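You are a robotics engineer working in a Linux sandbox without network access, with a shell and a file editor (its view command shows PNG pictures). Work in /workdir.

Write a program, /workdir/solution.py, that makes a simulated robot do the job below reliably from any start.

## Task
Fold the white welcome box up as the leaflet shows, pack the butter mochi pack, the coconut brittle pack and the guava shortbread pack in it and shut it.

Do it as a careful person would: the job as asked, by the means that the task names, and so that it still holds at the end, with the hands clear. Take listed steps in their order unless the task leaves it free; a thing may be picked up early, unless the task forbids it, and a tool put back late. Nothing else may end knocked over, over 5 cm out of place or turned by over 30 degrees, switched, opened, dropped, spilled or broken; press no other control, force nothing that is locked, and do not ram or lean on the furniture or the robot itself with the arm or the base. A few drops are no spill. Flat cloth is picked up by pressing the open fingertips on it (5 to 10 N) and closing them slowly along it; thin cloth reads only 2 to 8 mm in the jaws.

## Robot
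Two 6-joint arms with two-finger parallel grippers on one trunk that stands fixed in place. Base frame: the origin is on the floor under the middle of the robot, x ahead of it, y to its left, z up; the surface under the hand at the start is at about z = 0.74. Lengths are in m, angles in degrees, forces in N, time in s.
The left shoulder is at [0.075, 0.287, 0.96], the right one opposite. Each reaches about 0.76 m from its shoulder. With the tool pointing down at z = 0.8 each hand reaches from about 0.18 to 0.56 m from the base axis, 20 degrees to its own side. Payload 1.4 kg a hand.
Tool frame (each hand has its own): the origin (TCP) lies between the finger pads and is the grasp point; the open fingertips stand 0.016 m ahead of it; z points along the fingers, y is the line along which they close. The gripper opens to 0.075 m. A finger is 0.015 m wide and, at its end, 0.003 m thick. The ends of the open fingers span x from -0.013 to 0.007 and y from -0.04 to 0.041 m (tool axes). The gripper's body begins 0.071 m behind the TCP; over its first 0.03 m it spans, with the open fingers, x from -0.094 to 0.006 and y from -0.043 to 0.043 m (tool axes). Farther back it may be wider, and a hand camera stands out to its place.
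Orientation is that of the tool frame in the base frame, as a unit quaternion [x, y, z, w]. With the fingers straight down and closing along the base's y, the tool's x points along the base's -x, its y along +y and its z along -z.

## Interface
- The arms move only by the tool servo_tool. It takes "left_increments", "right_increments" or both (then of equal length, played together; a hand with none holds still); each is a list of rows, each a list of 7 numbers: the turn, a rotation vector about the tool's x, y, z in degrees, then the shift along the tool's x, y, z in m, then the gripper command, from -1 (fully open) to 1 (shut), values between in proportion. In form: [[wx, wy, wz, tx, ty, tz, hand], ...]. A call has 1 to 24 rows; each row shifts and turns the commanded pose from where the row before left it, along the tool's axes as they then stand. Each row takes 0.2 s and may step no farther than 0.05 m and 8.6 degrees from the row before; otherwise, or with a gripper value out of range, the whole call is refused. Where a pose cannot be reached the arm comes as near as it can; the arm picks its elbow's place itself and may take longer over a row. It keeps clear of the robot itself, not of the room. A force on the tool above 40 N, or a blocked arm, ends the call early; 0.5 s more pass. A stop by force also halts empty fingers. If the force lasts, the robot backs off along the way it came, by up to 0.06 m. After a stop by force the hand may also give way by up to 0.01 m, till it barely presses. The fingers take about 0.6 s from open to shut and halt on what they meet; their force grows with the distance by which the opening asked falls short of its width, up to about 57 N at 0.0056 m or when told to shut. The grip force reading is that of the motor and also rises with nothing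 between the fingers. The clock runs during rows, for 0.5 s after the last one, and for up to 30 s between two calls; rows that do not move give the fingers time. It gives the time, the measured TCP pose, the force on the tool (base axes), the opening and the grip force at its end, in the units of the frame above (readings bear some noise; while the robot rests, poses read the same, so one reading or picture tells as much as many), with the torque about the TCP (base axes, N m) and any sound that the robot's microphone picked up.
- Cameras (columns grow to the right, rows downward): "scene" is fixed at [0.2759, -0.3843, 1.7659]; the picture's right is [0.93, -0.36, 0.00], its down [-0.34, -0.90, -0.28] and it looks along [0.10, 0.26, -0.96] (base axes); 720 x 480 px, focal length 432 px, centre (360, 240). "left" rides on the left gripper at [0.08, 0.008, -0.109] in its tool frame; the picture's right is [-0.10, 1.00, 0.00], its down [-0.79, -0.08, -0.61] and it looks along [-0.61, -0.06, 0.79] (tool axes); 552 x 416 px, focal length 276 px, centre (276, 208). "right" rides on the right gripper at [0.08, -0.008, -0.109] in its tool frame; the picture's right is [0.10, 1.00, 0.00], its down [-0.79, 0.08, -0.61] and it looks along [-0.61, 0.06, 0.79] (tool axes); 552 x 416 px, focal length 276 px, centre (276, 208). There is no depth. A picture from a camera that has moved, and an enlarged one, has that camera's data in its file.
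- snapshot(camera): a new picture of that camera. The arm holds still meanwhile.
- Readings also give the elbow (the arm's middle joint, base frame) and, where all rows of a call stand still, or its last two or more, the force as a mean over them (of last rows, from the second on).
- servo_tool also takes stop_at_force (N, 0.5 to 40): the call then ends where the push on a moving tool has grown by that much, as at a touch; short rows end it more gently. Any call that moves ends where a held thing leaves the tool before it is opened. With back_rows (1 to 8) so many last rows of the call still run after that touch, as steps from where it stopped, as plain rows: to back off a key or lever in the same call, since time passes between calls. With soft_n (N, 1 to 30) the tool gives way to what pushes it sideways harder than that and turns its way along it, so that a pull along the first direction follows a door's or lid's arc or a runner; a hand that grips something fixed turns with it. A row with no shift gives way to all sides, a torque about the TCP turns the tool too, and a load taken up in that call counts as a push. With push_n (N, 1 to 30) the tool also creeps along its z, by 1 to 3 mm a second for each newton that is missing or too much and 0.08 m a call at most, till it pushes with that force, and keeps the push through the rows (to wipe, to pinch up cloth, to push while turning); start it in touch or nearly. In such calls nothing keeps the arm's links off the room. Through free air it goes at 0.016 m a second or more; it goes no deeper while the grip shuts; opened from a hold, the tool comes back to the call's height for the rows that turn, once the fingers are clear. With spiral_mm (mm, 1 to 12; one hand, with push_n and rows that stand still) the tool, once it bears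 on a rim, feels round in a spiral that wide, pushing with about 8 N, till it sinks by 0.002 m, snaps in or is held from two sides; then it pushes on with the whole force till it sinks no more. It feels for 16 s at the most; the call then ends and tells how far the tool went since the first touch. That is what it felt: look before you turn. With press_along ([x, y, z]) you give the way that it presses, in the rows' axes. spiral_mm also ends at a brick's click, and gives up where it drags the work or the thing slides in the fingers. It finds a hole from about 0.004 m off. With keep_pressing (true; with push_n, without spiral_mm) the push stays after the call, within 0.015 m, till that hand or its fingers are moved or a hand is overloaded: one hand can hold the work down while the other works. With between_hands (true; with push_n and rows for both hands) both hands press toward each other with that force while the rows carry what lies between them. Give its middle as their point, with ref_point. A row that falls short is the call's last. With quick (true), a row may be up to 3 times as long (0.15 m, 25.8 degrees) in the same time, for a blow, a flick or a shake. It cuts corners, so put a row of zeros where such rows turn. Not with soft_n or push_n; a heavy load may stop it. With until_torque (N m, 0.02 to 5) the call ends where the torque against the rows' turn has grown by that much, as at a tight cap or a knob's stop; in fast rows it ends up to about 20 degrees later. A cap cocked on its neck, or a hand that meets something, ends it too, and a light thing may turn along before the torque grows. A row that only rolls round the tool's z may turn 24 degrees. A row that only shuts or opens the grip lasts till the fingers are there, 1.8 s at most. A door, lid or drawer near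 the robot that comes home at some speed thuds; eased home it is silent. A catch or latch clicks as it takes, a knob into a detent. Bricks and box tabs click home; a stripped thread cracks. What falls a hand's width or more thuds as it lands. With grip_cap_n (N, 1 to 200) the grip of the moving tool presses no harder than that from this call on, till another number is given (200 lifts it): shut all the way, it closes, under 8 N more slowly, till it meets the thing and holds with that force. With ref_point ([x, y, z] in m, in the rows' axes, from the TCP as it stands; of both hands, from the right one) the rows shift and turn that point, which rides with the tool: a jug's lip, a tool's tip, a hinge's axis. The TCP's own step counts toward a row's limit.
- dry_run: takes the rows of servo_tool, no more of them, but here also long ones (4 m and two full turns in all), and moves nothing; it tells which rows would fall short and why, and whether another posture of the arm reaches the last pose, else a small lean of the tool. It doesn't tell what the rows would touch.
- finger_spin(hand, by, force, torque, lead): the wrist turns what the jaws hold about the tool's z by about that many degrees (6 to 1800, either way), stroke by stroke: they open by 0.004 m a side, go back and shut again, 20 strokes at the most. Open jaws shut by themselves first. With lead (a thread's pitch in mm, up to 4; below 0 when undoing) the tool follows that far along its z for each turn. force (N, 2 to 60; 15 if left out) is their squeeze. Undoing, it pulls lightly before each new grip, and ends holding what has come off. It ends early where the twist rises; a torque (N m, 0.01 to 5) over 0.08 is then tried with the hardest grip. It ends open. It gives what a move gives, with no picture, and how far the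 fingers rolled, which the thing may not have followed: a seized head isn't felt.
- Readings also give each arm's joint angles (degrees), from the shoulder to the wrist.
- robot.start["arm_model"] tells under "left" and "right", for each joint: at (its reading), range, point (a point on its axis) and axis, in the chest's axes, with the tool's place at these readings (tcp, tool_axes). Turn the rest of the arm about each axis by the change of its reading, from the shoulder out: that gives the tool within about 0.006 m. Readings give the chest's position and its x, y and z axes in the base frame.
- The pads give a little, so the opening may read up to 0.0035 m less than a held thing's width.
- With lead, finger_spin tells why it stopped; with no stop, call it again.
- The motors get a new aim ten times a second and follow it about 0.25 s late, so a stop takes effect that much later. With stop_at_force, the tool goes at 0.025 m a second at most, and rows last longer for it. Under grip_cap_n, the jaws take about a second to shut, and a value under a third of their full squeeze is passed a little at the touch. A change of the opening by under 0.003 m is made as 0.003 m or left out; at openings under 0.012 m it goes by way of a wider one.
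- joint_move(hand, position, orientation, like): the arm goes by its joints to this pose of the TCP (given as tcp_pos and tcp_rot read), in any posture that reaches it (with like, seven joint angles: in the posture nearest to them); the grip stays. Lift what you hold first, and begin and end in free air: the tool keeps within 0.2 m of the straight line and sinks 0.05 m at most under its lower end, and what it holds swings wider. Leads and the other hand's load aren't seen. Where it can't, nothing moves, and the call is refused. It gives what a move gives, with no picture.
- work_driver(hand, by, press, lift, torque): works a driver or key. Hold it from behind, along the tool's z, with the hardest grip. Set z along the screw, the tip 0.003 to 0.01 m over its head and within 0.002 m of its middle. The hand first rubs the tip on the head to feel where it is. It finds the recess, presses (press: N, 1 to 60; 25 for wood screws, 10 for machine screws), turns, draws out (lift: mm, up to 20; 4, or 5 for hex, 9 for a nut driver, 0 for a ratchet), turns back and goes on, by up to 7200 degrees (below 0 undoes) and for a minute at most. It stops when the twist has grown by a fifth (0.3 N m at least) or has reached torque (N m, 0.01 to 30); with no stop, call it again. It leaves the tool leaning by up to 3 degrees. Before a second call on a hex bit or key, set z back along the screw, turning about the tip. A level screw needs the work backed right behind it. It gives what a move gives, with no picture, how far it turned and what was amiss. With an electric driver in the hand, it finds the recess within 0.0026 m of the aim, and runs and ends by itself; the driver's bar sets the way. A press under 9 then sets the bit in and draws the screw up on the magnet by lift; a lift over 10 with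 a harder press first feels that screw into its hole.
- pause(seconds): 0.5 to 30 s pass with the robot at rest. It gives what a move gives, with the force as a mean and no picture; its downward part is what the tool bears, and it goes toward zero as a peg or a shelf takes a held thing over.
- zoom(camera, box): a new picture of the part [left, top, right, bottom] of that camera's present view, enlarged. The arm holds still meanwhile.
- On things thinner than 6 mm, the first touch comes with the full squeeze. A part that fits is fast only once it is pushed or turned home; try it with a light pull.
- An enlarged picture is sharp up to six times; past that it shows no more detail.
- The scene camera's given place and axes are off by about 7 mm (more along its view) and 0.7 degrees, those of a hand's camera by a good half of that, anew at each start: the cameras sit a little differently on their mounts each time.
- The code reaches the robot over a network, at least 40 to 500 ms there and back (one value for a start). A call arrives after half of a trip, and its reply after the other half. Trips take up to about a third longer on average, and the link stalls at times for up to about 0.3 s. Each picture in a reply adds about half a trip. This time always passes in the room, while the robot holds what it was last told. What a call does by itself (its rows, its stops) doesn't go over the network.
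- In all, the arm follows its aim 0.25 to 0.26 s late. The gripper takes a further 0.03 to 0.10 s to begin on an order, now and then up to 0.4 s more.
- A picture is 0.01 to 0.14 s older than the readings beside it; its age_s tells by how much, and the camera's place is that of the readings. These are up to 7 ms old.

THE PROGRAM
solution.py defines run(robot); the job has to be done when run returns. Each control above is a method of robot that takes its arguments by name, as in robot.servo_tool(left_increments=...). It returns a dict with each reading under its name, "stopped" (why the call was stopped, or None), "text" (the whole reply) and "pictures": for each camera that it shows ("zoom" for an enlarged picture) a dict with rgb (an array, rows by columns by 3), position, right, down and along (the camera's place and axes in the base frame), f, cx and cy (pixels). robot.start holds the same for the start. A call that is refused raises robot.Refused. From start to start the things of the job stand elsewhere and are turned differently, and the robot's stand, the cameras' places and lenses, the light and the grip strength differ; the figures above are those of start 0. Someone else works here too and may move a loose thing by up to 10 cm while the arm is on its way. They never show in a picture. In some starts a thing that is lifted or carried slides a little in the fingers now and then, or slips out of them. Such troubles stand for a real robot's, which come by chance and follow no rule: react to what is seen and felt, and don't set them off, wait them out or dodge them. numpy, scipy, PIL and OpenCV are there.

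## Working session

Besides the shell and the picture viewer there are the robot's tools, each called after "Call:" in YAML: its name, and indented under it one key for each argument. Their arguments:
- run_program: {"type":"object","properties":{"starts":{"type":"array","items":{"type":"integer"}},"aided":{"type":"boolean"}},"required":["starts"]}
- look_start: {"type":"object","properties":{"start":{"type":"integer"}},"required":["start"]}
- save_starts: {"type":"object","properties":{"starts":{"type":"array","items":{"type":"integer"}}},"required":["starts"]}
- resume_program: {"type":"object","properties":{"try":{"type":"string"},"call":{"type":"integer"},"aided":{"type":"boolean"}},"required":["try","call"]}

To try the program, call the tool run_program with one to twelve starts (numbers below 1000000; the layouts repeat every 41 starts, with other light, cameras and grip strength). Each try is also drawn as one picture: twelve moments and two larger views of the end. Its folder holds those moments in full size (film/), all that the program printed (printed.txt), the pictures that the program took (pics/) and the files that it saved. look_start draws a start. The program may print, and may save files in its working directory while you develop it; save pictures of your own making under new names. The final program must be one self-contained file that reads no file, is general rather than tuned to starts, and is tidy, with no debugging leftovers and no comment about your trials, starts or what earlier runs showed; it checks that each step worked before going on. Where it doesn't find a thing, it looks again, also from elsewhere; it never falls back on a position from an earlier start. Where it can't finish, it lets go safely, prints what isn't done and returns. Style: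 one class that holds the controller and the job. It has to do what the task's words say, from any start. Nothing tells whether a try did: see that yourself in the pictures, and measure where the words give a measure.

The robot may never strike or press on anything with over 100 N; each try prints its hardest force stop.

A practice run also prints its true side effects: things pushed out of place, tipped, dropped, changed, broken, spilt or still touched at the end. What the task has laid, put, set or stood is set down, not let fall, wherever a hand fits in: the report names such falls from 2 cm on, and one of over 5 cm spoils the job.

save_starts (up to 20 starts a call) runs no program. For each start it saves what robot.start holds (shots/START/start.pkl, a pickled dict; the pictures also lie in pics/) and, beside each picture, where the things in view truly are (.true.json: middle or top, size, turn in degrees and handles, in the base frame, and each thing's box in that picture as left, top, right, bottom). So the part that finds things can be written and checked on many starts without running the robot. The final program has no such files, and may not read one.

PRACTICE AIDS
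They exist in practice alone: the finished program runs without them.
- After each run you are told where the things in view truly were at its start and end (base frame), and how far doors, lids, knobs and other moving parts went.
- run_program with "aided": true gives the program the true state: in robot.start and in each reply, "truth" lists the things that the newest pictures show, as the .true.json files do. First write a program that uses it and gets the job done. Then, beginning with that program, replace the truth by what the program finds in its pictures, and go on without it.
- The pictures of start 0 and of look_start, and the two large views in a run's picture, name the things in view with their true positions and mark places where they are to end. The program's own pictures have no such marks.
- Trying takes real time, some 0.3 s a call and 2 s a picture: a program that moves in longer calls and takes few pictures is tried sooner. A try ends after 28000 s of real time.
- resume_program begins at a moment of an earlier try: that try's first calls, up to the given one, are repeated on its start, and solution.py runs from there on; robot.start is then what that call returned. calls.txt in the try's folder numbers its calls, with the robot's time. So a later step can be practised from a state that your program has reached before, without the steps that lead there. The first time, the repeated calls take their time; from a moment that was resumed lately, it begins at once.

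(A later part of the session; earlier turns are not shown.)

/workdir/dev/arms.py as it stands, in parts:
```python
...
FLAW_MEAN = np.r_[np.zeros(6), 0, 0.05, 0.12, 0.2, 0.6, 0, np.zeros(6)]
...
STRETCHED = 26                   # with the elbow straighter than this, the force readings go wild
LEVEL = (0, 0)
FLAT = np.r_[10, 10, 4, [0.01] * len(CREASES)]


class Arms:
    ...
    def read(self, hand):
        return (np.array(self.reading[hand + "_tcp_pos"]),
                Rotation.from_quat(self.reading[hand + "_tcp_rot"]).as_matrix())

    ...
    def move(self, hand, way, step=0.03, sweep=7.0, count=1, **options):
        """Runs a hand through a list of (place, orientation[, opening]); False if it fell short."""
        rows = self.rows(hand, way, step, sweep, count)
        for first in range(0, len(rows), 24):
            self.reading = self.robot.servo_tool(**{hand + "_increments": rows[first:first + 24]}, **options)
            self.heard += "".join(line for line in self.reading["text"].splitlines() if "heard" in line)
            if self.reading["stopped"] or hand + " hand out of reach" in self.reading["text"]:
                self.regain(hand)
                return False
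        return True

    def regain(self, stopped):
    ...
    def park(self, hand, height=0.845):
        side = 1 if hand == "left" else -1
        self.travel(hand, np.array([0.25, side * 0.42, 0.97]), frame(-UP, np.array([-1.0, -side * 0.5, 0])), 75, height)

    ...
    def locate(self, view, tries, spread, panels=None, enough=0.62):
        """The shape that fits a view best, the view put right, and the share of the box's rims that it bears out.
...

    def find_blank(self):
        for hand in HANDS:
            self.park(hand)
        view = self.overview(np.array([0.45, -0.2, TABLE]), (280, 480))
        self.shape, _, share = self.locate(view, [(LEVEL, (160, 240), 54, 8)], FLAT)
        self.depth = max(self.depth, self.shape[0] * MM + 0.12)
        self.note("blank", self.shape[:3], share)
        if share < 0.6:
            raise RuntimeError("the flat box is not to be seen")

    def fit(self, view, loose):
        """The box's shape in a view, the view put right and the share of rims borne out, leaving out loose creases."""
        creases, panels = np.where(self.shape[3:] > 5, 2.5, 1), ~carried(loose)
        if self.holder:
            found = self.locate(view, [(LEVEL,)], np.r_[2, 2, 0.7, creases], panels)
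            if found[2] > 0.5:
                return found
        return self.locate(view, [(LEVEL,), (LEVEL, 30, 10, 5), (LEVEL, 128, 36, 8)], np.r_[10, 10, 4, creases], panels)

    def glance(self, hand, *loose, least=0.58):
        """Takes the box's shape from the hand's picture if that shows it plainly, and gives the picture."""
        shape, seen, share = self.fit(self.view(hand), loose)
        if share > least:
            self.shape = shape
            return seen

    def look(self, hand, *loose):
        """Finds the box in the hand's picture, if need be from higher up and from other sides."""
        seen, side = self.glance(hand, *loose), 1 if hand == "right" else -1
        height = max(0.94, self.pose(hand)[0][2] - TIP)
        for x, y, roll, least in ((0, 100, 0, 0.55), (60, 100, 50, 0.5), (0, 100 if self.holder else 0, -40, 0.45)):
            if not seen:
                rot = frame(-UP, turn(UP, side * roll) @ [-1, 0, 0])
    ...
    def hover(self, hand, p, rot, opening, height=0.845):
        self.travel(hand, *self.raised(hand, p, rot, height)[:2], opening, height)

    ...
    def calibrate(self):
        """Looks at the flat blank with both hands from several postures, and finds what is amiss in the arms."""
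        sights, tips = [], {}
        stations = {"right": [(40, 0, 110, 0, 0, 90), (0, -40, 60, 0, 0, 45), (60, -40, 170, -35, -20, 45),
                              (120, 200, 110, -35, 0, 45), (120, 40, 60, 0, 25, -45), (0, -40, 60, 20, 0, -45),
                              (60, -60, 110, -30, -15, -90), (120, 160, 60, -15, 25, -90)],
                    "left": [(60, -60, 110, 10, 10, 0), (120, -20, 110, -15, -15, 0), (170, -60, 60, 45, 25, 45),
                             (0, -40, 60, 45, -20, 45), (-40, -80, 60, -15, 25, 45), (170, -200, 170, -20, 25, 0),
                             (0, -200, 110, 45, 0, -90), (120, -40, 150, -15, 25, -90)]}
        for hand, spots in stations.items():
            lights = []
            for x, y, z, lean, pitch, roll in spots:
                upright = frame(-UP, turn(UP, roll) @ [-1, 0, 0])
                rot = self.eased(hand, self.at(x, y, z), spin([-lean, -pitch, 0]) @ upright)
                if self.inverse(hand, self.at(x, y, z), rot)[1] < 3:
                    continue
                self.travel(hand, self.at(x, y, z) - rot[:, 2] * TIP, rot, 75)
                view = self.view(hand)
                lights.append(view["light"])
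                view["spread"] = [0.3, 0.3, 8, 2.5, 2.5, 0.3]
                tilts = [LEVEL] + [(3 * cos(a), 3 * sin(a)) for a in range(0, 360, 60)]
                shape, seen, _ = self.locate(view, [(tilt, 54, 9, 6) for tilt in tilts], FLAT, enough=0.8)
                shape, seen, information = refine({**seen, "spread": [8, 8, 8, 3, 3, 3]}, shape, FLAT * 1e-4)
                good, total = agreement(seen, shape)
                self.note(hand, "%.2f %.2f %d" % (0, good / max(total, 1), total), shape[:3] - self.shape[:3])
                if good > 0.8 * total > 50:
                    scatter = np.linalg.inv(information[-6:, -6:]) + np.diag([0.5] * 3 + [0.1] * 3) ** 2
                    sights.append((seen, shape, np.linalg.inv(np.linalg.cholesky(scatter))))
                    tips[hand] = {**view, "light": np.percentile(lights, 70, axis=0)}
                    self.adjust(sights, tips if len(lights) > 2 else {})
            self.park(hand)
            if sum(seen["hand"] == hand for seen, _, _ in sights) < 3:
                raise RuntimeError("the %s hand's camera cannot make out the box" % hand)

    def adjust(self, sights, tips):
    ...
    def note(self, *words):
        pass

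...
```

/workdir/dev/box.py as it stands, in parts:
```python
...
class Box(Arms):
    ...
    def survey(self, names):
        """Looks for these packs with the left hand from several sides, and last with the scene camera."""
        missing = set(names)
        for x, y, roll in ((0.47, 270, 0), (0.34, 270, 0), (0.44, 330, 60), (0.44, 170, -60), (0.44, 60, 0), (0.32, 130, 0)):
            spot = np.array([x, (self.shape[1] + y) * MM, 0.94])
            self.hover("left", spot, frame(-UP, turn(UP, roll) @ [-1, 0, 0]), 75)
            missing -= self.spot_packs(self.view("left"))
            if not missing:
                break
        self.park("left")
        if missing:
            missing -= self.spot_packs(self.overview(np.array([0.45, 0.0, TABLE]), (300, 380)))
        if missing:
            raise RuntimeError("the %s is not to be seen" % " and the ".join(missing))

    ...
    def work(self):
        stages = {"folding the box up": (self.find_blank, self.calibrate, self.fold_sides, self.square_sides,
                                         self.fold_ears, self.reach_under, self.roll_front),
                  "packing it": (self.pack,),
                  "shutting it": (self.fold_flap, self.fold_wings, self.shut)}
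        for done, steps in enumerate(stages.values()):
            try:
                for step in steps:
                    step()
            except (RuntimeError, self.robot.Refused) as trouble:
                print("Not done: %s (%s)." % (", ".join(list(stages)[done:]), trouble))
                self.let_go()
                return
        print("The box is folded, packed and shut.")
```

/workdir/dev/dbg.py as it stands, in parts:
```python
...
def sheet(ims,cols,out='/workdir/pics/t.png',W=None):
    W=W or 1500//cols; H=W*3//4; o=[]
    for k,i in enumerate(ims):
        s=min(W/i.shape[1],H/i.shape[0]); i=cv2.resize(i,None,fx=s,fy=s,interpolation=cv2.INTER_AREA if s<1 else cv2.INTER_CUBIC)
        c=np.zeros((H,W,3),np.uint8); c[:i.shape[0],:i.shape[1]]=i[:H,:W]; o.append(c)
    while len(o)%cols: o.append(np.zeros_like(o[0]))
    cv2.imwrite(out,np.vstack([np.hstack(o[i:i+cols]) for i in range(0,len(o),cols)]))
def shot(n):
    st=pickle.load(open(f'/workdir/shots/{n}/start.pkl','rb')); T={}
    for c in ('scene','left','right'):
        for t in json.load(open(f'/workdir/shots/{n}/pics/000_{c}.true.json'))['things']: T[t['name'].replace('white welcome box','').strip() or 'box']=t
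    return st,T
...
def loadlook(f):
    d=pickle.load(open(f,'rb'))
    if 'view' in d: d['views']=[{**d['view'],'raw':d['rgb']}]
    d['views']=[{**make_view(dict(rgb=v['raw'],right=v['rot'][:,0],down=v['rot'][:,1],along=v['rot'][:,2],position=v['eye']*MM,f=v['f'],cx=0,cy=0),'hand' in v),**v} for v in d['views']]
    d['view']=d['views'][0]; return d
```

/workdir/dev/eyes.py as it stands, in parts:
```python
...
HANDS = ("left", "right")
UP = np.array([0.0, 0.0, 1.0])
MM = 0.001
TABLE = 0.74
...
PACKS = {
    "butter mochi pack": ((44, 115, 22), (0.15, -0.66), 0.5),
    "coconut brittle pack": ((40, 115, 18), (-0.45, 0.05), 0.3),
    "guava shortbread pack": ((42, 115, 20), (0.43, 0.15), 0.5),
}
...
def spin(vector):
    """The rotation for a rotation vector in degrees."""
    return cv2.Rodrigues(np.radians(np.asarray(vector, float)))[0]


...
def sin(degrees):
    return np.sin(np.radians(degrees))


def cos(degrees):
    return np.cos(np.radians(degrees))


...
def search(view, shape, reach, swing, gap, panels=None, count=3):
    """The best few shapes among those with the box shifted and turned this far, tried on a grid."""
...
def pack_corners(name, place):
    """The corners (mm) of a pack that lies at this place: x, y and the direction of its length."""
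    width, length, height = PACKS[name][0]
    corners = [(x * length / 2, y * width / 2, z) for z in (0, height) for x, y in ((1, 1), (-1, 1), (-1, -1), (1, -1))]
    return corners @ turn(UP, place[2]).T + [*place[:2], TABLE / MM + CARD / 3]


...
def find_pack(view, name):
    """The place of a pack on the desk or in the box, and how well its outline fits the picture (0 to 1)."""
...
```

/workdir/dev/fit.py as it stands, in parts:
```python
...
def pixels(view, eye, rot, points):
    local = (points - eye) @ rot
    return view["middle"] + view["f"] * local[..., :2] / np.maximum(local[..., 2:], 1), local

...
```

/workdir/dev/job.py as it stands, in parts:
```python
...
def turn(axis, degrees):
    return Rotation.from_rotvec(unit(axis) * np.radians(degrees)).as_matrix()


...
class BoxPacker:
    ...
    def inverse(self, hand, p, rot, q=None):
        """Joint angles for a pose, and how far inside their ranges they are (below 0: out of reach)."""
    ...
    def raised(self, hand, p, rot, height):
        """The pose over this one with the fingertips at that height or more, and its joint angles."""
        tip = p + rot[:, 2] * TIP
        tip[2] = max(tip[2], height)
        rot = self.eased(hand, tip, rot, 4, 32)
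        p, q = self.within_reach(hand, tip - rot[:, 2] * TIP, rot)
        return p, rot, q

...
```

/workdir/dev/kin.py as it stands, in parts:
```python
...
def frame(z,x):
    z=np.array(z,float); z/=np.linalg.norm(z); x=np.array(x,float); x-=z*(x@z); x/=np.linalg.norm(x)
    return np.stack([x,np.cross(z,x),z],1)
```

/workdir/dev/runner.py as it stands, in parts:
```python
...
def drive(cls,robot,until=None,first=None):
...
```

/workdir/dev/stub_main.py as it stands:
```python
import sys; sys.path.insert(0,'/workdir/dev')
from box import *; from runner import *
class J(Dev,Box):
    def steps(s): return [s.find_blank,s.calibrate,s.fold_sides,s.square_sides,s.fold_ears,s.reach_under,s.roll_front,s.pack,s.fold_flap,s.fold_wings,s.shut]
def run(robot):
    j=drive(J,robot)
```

```bash
cd /workdir; cat runs/105_start56/log.txt runs/105_start52/log.txt | cut -c1-600; cat > dev/t_pk.py <<'EOF'
from dbg import *
import glob,sys
ims=[]
for r in sys.argv[1:]:
  for f in sorted(glob.glob(f'/workdir/runs/{r}/pack*.pkl')):
    d=loadlook(f); v=d['view']; im=np.clip(v['rgb']-6,0,255)[...,::-1].astype('u1').copy(); o=''
    for name in PACKS:
        p,sh=find_pack(v,name); t=d['truth'].get(name)
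        if p is None: o+=' --'; continue
        o+=' %.2f'%sh+('(%d,%d,%d)'%(*(p[:2]-np.array(t['centre'][:2])*1000),(p[2]-t['yaw'])%180-90) if t and 'yaw' in t else '(?)')
        cv2.polylines(im,[cv2.convexHull((pixels(v,pack_corners(name,p))*8).astype(np.int32))],True,(0,0,255),1,cv2.LINE_AA,3)
    print(f[-25:],o); ims.append(im)
sheet(ims[:16],4)
EOF
cd dev; python t_pk.py 105_start56 105_start52
```

```text
   blank [ 376.8 -140.4  186. ] 0.7639031125405337; 
== find_blank [4] t11 [0.379, -0.133] -174.0  
0.92 0.91 0.92 0.87 0.78 0.94 0.92 0.94 0.90 0.92  >>26 left : row 10 (row 10: the arm would meet the robot's body; short by 0.008 m and 7.0 degrees)
0.80 0.88 0.88 0.82 0.90 0.91 
== calibrate [43] t127 [0.379, -0.133] -174.0  
 Pg(521,85,8)e(-4,3,0) Pc(490,181,177)e(2,1,0) Pg(520,83,7)e(-5,1,-1) Pc(484,179,177)e(-3,0,0) Pc(483,184,177)e(-4,4,0) Pg(521,81,8)e(-4,0,0) Pg(521,80,9)e(-4,-1,0) Pg(521,78,11)e(-4,-3,2)FAIL the butter mochi pack is not to be seen
   blank [ 454.1 -177.1  175.4] 0.7657449789750473; 
== find_blank [4] t13 [0.452, -0.168] 175.0  
0.93 0.92 0.91 0.90 0.85 0.94 0.94 0.90 0.91 0.92 0.88 0.93 0.85 0.90 0.95 0.91 
== calibrate [41] t138 [0.452, -0.168] 175.0  
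 Pc(407,206,177)e(-13,6,0) Pg(368,115,168)e(-14,4,0) Pc(404,206,177)e(-16,6,0) Pc(409,204,177)e(-11,4,0) Pb(274,97,84)e(-1,3,-1) Pg(371,114,168)e(-11,3,0)
== sv [55] t173 [0.452, -0.168] 175.0  
/105_start56/pack0045.pkl  -- 0.94(2,1,0) 0.93(-4,3,0)
/105_start56/pack0047.pkl  0.70(-2,1,1) 0.93(-3,0,0) 0.92(-5,1,-1)
/105_start56/pack0049.pkl  -- 0.94(-4,4,0) 0.71(-7,5,0)
/105_start56/pack0051.pkl  -- -- 0.94(-4,0,0)
/105_start56/pack0053.pkl  -- -- 0.95(-4,-1,0)
/105_start56/pack0055.pkl  0.71(-2,0,0) 0.63(-3,-3,-1) 0.88(-4,-3,2)
/105_start56/pack0057.pkl  0.66(-3,-7,1) -- --
/105_start52/pack0043.pkl  -- -- --
/105_start52/pack0045.pkl  -- 0.88(-13,6,0) 0.97(-14,4,0)
/105_start52/pack0047.pkl  -- 0.96(-16,6,0) 0.50(-1,24,-24)
/105_start52/pack0049.pkl  -- -- --
/105_start52/pack0051.pkl  -- -- --
/105_start52/pack0053.pkl  0.76(-1,3,-1) 0.93(-11,4,0) 0.96(-11,3,0)
```

View /workdir/pics/t.png

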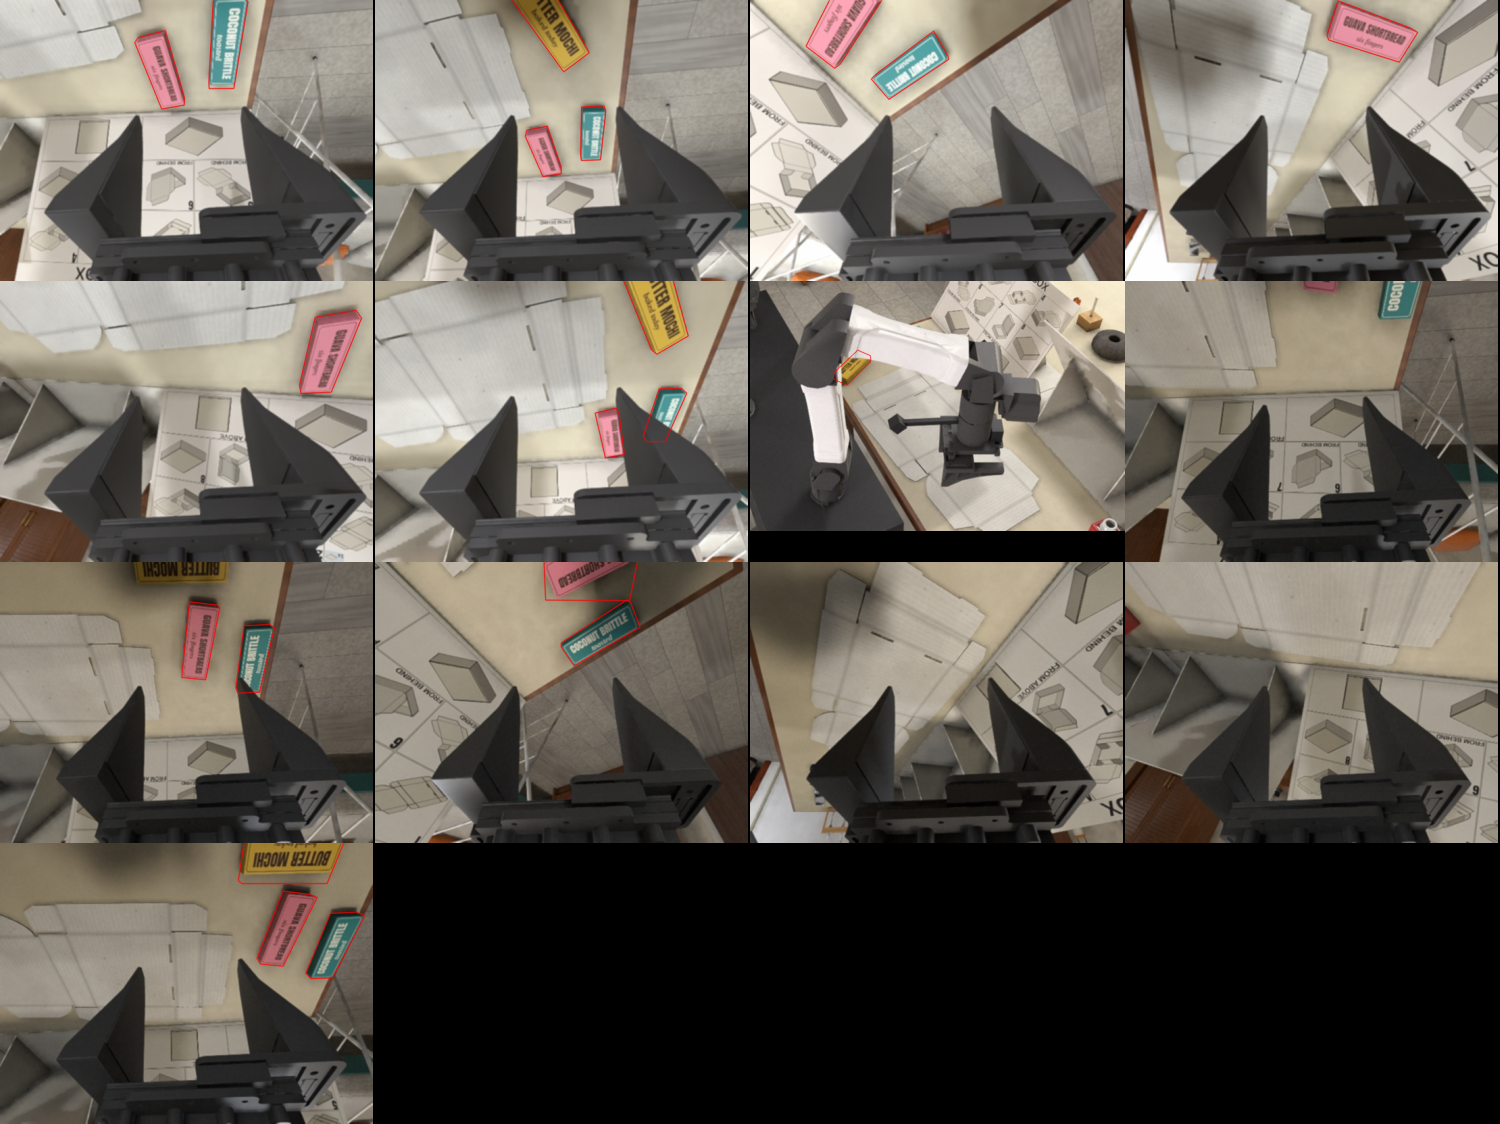

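```bash
cd /workdir; grep -h "blank \[" runs/10*/log.txt runs/09*/log.txt 2>/dev/null | awk '{print $NF}' | tr -d ';' | cut -c1-4 | sort | uniq -c | tr '\n' ' '; echo; ls shots; cd dev; python - <<'EOF'
from dbg import *
import os
for n in sorted(int(x) for x in os.listdir('/workdir/shots')):
    st,T=shot(n); p=st['pictures']['scene']
    print(n,np.round(p['position'],2).tolist(),round(p['f']),'box',T['box']['centre'][:2],T['box']['yaw'],[ (T[k]['centre'][:2]) for k in PACKS if k in T])
EOF
```

```text
      1 -153       2 -154       7 -157       3 -165       3 -174       1 -176       2 0.68       1 0.69       6 0.71       1 0.72       1 0.73       1 0.74       6 0.76       3 0.77       2 0.78       8 0.79       6 0.80       3 0.81       1 0.82       1 0.83       1 0.84       1 0.85       4 0.86       2 0.87      12 0.88       2 0.89       3 0.90       5 0.91       4 145.       2 146.       7 152.       2 154.       3 156.       3 158.       6 161.       3 162.       5 167.       4 169.       7 170.       4 175.       5 180. 
0
1
10
11
12
13
14
15
16
17
18
19
2
3
4
5
6
7
8
9
0 [0.28, -0.38, 1.77] 432 box [0.503, -0.211] 170.0 [[0.438, 0.161], [0.566, 0.03], [0.418, 0.014]]
1 [0.2, -0.21, 1.76] 434 box [0.462, -0.087] 145.0 [[0.425, 0.216], [0.582, 0.191], [0.419, 0.141]]
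2 [0.14, -0.13, 2.12] 659 box [0.478, -0.1] 169.0 [[0.445, 0.218], [0.611, 0.229], [0.529, 0.146]]
3 [0.21, -0.23, 1.78] 628 box [0.464, -0.207] 154.0 [[0.381, 0.003], [0.549, 0.1], [0.527, 0.026]]
4 [0.03, -0.43, 2.1] 623 box [0.424, -0.199] 158.0 [[0.304, 0.16], [0.478, 0.074], [0.333, 0.06]]
5 [0.07, -0.27, 2.1] 659 box [0.519, -0.19] 170.0 [[0.431, 0.134], [0.577, 0.183], [0.583, 0.083]]
6 [-0.26, -1.36, 1.87] 659 box [0.404, -0.141] 162.0 [[0.291, 0.138], [0.516, 0.181], [0.406, 0.194]]
7 [0.19, -0.13, 1.89] 640 box [0.433, -0.182] -157.0 [[0.389, 0.157], [0.534, 0.199], [0.563, 0.099]]
8 [0.06, -0.35, 2.13] 659 box [0.493, -0.238] 167.0 [[0.378, 0.078], [0.573, 0.08], [0.356, -0.004]]
9 [0.19, -0.41, 1.77] 404 box [0.467, -0.248] 146.0 [[0.394, 0.123], [0.563, 0.129], [0.549, 0.024]]
10 [0.26, 0.12, 1.74] 519 box [0.466, -0.078] -154.0 [[0.423, 0.197], [0.564, 0.231], [0.607, 0.129]]
11 [0.14, -0.42, 1.76] 483 box [0.452, -0.168] 175.0 [[0.276, 0.094], [0.421, 0.2], [0.383, 0.111]]
12 [-0.01, -1.18, 1.6] 659 box [0.466, -0.237] 180.0 [[0.315, -0.006], [0.523, 0.09], [0.493, 0.006]]
13 [0.19, -0.04, 1.89] 597 box [0.414, -0.212] -153.0 [[0.355, 0.068], [0.461, 0.145], [0.495, 0.027]]
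14 [0.21, -0.39, 1.86] 450 box [0.492, -0.24] 152.0 [[0.403, 0.119], [0.598, 0.014], [0.443, 0.018]]
15 [-0.05, -0.76, 1.43] 558 box [0.379, -0.133] -174.0 [[0.296, 0.124], [0.488, 0.18], [0.526, 0.082]]
16 [0.24, -0.16, 1.79] 582 box [0.419, -0.211] 161.0 [[0.37, 0.08], [0.505, 0.145], [0.532, 0.058]]
17 [0.05, -0.13, 2.13] 659 box [0.413, -0.199] -176.0 [[0.333, 0.186], [0.354, 0.084], [0.502, 0.138]]
18 [0.08, -0.36, 2.2] 645 box [0.485, -0.26] 156.0 [[0.436, 0.08], [0.638, 0.009], [0.444, -0.001]]
19 [0.22, 0.08, 1.79] 486 box [0.424, -0.077] -165.0 [[0.336, 0.244], [0.468, 0.259], [0.439, 0.164]]
```

```bash
cd /workdir/dev; cat fake.py t_dry.py; cat > t_cover.py <<'EOF'
from dbg import *
from box import *
import fake
d=loadlook('/workdir/runs/105_start56/pack0045.pkl'); blind=d['view']['blind']
st,T=shot(0)
class R: start=st
b=Box(R()); eye,axes=b.mounts['left']
rng=np.random.default_rng(0); N=1500
by=rng.uniform(-260,-80,N); P=np.c_[rng.uniform(265,650,N),by+rng.uniform(170,400,N),rng.uniform(0,180,N)]
g=np.stack(np.meshgrid(np.linspace(-57,57,9),np.linspace(-21,21,4),[20]),-1).reshape(-1,3)
def cover(x,y,roll,z,pitch=0):
    out=np.zeros(N,bool); cache={}
    for i in range(N):
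        k=round(by[i]/30)*30
        if k not in cache:
            rot=frame(-UP,turn(UP,roll)@[-1,0,0])@spin([0,pitch,0]); p,rot,q=b.raised('left',np.array([x,(k+y)*MM,z]),rot,0.845); cache[k]=p,rot,b.inverse('left',p,rot)[1]
        p,rot,m=cache[k]; p=p+[0,(by[i]-k)*MM,0]
        v=dict(eye=p/MM+rot@eye,rot=rot@axes,f=276,middle=np.array([276,208]))
        at=pixels(v,g@turn(UP,P[i,2]).T+[*P[i,:2],740]).round().astype(int)
        ok=(at[:,0]>12)&(at[:,0]<540)&(at[:,1]>12)&(at[:,1]<300); ok[ok]=blind[at[ok,1],at[ok,0]]==0
        out[i]=ok.mean()>0.88 and np.linalg.norm(P[i,:2]-v['eye'][:2])<1.5*(v['eye'][2]-740)
    return out,min(c[2] for c in cache.values())
old=[(0.47,270,0),(0.34,270,0),(0.44,330,60),(0.44,170,-60),(0.44,60,0),(0.32,130,0)]
c=np.zeros(N,bool)
for s in old: o,m=cover(*s,0.94); c|=o; print(s,o.mean(),c.mean(),round(m))
cands={(x,y,r,z):cover(x,y,r,z) for x in (0.24,0.27,0.33,0.39,0.45,0.5) for y in (220,290,350) for r in (0,) for z in (0.94,1.0)}
c=np.zeros(N,bool)
for i in range(6):
    k=max(cands,key=lambda k:(c|cands[k][0]).mean()); c|=cands[k][0]; print(k,cands[k][0].mean(),c.mean(),round(cands[k][1]))
print({k:round(v[1]) for k,v in cands.items() if k[0]<0.3})
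EOF
python t_cover.py
```

```text
"""Kinematic stand-in: checks rows and joint limits only."""
from box import *
from dbg import shot
import traceback
class Fake:
    class Refused(Exception): pass
    def __init__(s,n):
        s.start,s.T=shot(n); s.kin=Arms(s); s.r={k:v for k,v in s.start.items() if k!='pictures'}; s.r.update(stopped=None,text='')
        s.kin.reading=s.r; s.kin.depth=9; s.kin.flaws={h:np.zeros(18) for h in HANDS}; s.cmd={h:s.kin.read(h) for h in HANDS}; s.n=0; s.rows=0; s.floor=0.7425; s.least=42; s.path=[]
    def servo_tool(s,**kw):
        s.n+=1; s.r=dict(s.r,text='')
        for h in HANDS:
            rows=kw.get(h+'_increments')
            if not rows: continue
            assert len(rows)<=24; p,rot=s.cmd[h]; q=np.radians(np.array(s.r[h+'_joint angles'])[JOINTS]); s.rows+=len(rows)
            for i,row in enumerate(rows):
                assert np.linalg.norm(row[:3])<=8.6 and np.linalg.norm(row[3:6])<=0.05 and abs(row[6])<=1,row
                p=p+rot@row[3:6]; rot=rot@spin(row[:3]); q,m=s.kin.inverse(h,p,rot,q); s.path.append((h,p,rot,q))
                if m<1.0:
                    print('!!',h,'call',s.n,'row',i,'of',len(rows),'margin %.1f'%m,np.degrees(q).round(),p.round(3),[f.name for f in traceback.extract_stack()[-7:-2]][::-1])
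                    if m<-46: raise RuntimeError('far out of reach')
                    if m<-29: s.r['text']=h+' hand out of reach'; p,rot=s.kin.forward(h,q)[:2]; break
            s.cmd[h]=p,rot; ja=np.zeros(7); ja[JOINTS]=np.degrees(q); tip=(p+rot[:,2]*TIP)[2]
            s.r.update({h+'_tcp_pos':p,h+'_tcp_rot':Rotation.from_matrix(rot).as_quat(),h+'_joint angles':ja,h+'_force':[0,0,min(26,max(0,(s.floor-tip)*4000))],h+'_grip_width':max((1-row[6])*0.0375,min(s.least*MM,s.r[h+'_grip_width']))})
        return s.r
    def pause(s,seconds): return s.r
class Dry:
    def note(s,*w): pass
    def state(s,*w): pass
    def error(s,hand,q,flaws=None): return np.zeros(3),np.eye(3)
    def view(s,hand): pass
    at_ear=False
    def fold_ear(s,*a): s.at_ear=True; super().fold_ear(*a); s.at_ear=False
    def spot_packs(s,view):
        for k in PACKS:
            t=s.robot.T[k]; s.places.setdefault(k,np.r_[np.array(t["centre"][:2])/MM,t["yaw"]+90])
        return set(PACKS)
    def fit(s,view,loose): return s.shape,{1:1},1
    def measure(s,hand,spots,ranges,*a):
        import arms; arms.agreement=lambda *a:(0,0); arms.breadth=lambda *a:0; old=s.shape.copy(); super().measure(hand,spots,{k:(0,1) for k in ranges},*a); s.shape=old
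        for n in ranges:
            a=s.angle(n); s.shape=s.bent({n:(92 if s.at_ear else -30) if "ear" in n else 35 if n=="front wall" else (25 if a<5 else 55 if not s.again else 90) if n=="back wall" else (8 if a<5 else 44 if not s.again else [70,90][s.again-1]) if n=="lid" else 80 if 40<a<50 else 20 if a<9 else 45 if a<30 else 92})
        if "lid" in ranges and old[2+PANELS.index("lid")]>50: s.again+=1
    again=0
    def touch(s,hand,**k): return s.pose(hand)[0][2]-4*MM
def dry(cls,n):
    j=type('D',(Dry,cls),{})(Fake(n)); T=j.robot.T['box']; j.shape[:3]=*np.array(T['centre'][:2])/MM,T['yaw']%360
    j.depth=max(j.depth,j.shape[0]*MM+0.12)
    for h in HANDS: j.park(h)
    return j
from fake import *
import sys,time
class B(Box):
    seats=0
    def seat(s): s.heard='click'*s.seats; s.seats+=1; super().seat()
    def transfer(s,name,*plan): print(name[0],plan[0],plan[1],plan[2].round(),plan[3].round(),end=' | '); super().transfer(name,*plan)
import builtins,box; box.print=lambda *a:None
for n in map(int,sys.argv[1:]):
    j=dry(B,n); print('==',n,j.shape[:3]); t=time.time()
    for f in (j.fold_sides,j.square_sides,j.fold_ears,j.reach_under,j.roll_front,j.pack,j.fold_flap,j.fold_wings,j.shut):
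        try: f()
        except RuntimeError as e: print('FAIL',e)
        print(f.__name__,j.robot.n,'%.0fs'%(time.time()-t),end='; ')
    print()
(0.47, 270, 0) 0.37733333333333335 0.37733333333333335 9
(0.34, 270, 0) 0.6713333333333333 0.776 8
(0.44, 330, 60) 0.43066666666666664 0.8306666666666667 8
(0.44, 170, -60) 0.096 0.8366666666666667 11
(0.44, 60, 0) 0.10866666666666666 0.838 11
(0.32, 130, 0) 0.31466666666666665 0.8473333333333334 8
(0.27, 290, 0, 1.0) 0.896 0.896 7
(0.39, 350, 0, 0.94) 0.5673333333333334 0.9873333333333333 9
(0.33, 220, 0, 1.0) 0.6106666666666667 1.0 8
(0.24, 220, 0, 0.94) 0.4746666666666667 1.0 12
(0.24, 220, 0, 0.94) 0.4746666666666667 1.0 12
(0.24, 220, 0, 0.94) 0.4746666666666667 1.0 12
{(0.24, 220, 0, 0.94): 12, (0.24, 220, 0, 1.0): 8, (0.24, 290, 0, 0.94): 18, (0.24, 290, 0, 1.0): 7, (0.24, 350, 0, 0.94): 21, (0.24, 350, 0, 1.0): 7, (0.27, 220, 0, 0.94): 9, (0.27, 220, 0, 1.0): 7, (0.27, 290, 0, 0.94): 17, (0.27, 290, 0, 1.0): 7, (0.27, 350, 0, 0.94): 20, (0.27, 350, 0, 1.0): 7}
```

```bash
cd /workdir/runs; python - <<'EOF'
import glob,re
n=0
for f in sorted(glob.glob('*/log.txt')):
    t=open(f).read()
    a=re.search(r'== find_blank \[\d+\] t\d+ \[([^\]]*)\] (\S+)',t); b=re.search(r'== calibrate \[\d+\] t\d+ \[([^\]]*)\] (\S+)',t)
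    if a and b:
        n+=1
        if a.groups()!=b.groups(): print(f,a.groups(),b.groups())
print(n)
for f in sorted(glob.glob('10[0-4]*/log.txt')):
    t=open(f).read()
    for m in re.finditer(r'<(-?\d+),(-?\d+),(-?\d+)> L(\w)(\d+)',t):
        if max(abs(int(m[1])),abs(int(m[2])))>35:
            step=re.findall(r'== (\w+)',t[:m.start()])[-1:]
            print(f[:12],step,m[0],end=' | ')
EOF
grep -il "someone\|moved by\|shifted" */printed.txt */calls.txt | head
```

```text
091_start11/log.txt ('0.452, -0.168', '175.0') ('0.452, -0.168', '176.0')
096_start12/log.txt ('0.466, -0.237', '180.0') ('0.467, -0.24', '180.0')
95
100_start0/l ['calibrate'] <-63,-8,10> Lr81 | 100_start0/l ['roll_front'] <42,4,1> Lr82 | 100_start0/l ['pack'] <-23,111,0> Lr85 | 100_start11/ ['calibrate'] <-64,-4,6> Lr84 | 100_start11/ ['fold_sides'] <54,16,-6> Lr75 | 100_start12/ ['calibrate'] <-53,1,-2> Lr83 | 100_start12/ ['calibrate'] <39,4,-2> Lr83 | 100_start12/ ['roll_front'] <37,-4,1> Lr82 | 100_start12/ ['pack'] <-15,118,-1> Lr87 | 100_start18/ ['calibrate'] <-56,-1,20> Lr87 | 100_start19/ ['fold_sides'] <37,1,-1> Lr84 | 100_start19/ ['pack'] <-17,46,0> Lr86 | 100_start19/ ['fold_flap'] <37,-1,3> Lr86 | 100_start19/ ['fold_wings'] <-46,-29,-18> Lr41 | 100_start2/l ['calibrate'] <-52,-2,7> Lr83 | 100_start2/l ['fold_sides'] <45,16,-4> Lr64 | 100_start3/l ['calibrate'] <-64,-4,21> Lr79 | 100_start3/l ['roll_front'] <42,4,2> Lr80 | 100_start3/l ['pack'] <-19,119,0> Lr84 | 100_start4/l ['calibrate'] <-36,-1,21> Lr85 | 100_start5/l ['calibrate'] <-60,-5,3> Lr86 | 100_start5/l ['pack'] <-17,105,-1> Lr83 | 100_start6/l ['pack'] <-19,58,0> Lr85 | 100_start6/l ['fold_flap'] <54,-3,9> Lr86 | 100_start7/l ['calibrate'] <-45,-7,-18> Lr83 | 100_start9/l ['calibrate'] <-57,2,30> Lr86 | 100_start9/l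 ['pack'] <-19,116,-1> Lr86 | 104_start41/ ['calibrate'] <-60,-4,10> Lr86 | 104_start41/ ['roll_front'] <57,0,0> Lr86 | 104_start41/ ['pack'] <-26,116,-1> Lr84 | 104_start41/ ['fold_flap'] <38,0,3> Lr85 | 104_start42/ ['calibrate'] <-47,-3,32> Lr81 | 104_start42/ ['pack'] <-18,49,-1> Lr84 | 104_start43/ ['calibrate'] <-53,-2,7> Lr85 | 104_start43/ ['fold_sides'] <45,16,-2> Lr64 | 104_start45/ ['calibrate'] <-37,-11,22> Lr84 | 104_start45/ ['pack'] <-16,117,-1> Lr84 | 104_start45/ ['fold_flap'] <43,-2,5> Lr85 | 104_start49/ ['calibrate'] <-56,-4,6> Lr84 | 104_start49/ ['pack'] <-16,114,0> Lr87 | 104_start51/ ['calibrate'] <-58,-6,-22> Lr84 | 104_start51/ ['pack'] <-20,47,0> Lr85 | 104_start51/ ['fold_flap'] <38,4,4> Lr86 | 104_start55/ ['calibrate'] <-61,9,29> Lr86 | 104_start55/ ['roll_front'] <44,9,2> Lr85 | 104_start55/ ['pack'] <-24,118,-1> Lr87 | 104_start59/ ['calibrate'] <-56,1,20> Lr85 | 104_start59/ ['roll_front'] <43,12,0> Lr80 | 104_start59/ ['pack'] <-17,120,-1> Lr82 | 104_start59/ ['fold_flap'] <36,-9,4> Lr80 | 104_start60/ ['pack'] <-17,47,0> Lr87 | 104_start60/ ['fold_flap'] <38,-4,3> Lr86 | 
```

```bash
cd /workdir/dev; cp box.py box_v7.py; python - <<'EOF'
s=open('arms.py').read()
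s=s.replace('''LEVEL = (0, 0)
''','''LEVEL = (0, 0)
TILTS = [LEVEL, (3, 0), (1.5, 2.6), (-1.5, 2.6), (-3, 0), (-1.5, -2.6), (1.5, -2.6)]   # of a camera not yet calibrated
''')
old=s[s.index('    def find_blank(self):'):s.index('    def fit(self, view, loose):')]
new='''    def find_blank(self):
        """Place and turn of the flat box, from the scene camera or else from the right hand's."""
        area = (160, 240), 54, 8
        view = self.overview(np.array([0.45, -0.2, TABLE]), (280, 480))
        shape, _, share = self.locate(view, [(LEVEL, *area)], FLAT)
        self.note("blank", shape[:3], share)
        for y in (-0.2, -0.33, -0.07):
            if share < 0.66:
                self.hover("right", np.array([0.32, y, 1.0]), frame(-UP, np.array([-1.0, 0, 0])), 75)
                view = {**self.view("right"), "spread": [0.3, 0.3, 8, 2.5, 2.5, 0.3]}
                shape, _, share = self.locate(view, [(tilt, *area) for tilt in TILTS], FLAT, enough=0.8)
                self.note("blank", shape[:3], share)
                self.park("right")
        if share < 0.66:
            raise RuntimeError("the flat box is not to be seen")
        return shape[:3]

    def get_bearings(self):
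        """Finds the flat box and calibrates the arms on it; anew if it was moved meanwhile."""
        for hand in HANDS:
            self.park(hand)
        place = self.find_blank()
        for _ in range(3):
            self.shape[:3] = before = place
            self.depth = max(0.605, place[0] * MM + 0.12)
            done = self.calibrate()
            place = self.find_blank()
            if done and np.linalg.norm(place - before) < 10:
                return
        raise RuntimeError("the hands' cameras cannot make out the box")

'''
s=s.replace(old,new)
s=s.replace('''        sights, tips = [], {}
        stations''','''        sights, tips = [], {}
        self.flaws = {hand: FLAW_MEAN.copy() for hand in HANDS}
        stations''')
s=s.replace('''                tilts = [LEVEL] + [(3 * cos(a), 3 * sin(a)) for a in range(0, 360, 60)]
                shape, seen, _ = self.locate(view, [(tilt, 54, 9, 6) for tilt in tilts], FLAT, enough=0.8)''','''                shape, seen, _ = self.locate(view, [(tilt, 54, 9, 6) for tilt in TILTS], FLAT, enough=0.8)''')
s=s.replace('''                raise RuntimeError("the %s hand's camera cannot make out the box" % hand)
''','''                return False
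        return True
''')
open('arms.py','w').write(s)
s=open('box.py').read()
s=s.replace('''        for x, y, roll in ((0.47, 270, 0), (0.34, 270, 0), (0.44, 330, 60), (0.44, 170, -60), (0.44, 60, 0), (0.32, 130, 0)):
            spot = np.array([x, (self.shape[1] + y) * MM, 0.94])
''','''        for x, y, z, roll in ((0.27, 290, 1.0, 0), (0.39, 350, 0.94, 0), (0.33, 220, 1.0, 0), (0.44, 40, 0.94, 0),
                              (0.47, 270, 0.94, 0), (0.28, 90, 1.0, 0), (0.44, 330, 0.94, 60), (0.44, 170, 0.94, -60)):
            spot = np.array([x, (self.shape[1] + y) * MM, z])
''')
s=s.replace('''(self.find_blank, self.calibrate, self.fold_sides, self.square_sides,
                                         self.fold_ears, self.reach_under, self.roll_front),''','''(self.get_bearings, self.fold_sides, self.square_sides, self.fold_ears,
                                         self.reach_under, self.roll_front),''')
open('box.py','w').write(s)
s=open('stub_main.py').read().replace('s.find_blank,s.calibrate','s.get_bearings'); open('stub_main.py','w').write(s)
EOF
cat > /workdir/solution.py <<'EOF'
import sys; sys.path.insert(0,'/workdir/dev')
from box import *; from runner import *
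class J(Dev,Box):
    def overview(s,*a):
        v=super().overview(*a); v['light']=v['light']*0; v['blue']=v['blue']*0; return v
    def sv(s): s.survey(PACKS)
    def steps(s): return [s.get_bearings,s.sv]
def run(robot):
    j=drive(J,robot)
EOF
python -c "import box"
```

```text
(no output)
```

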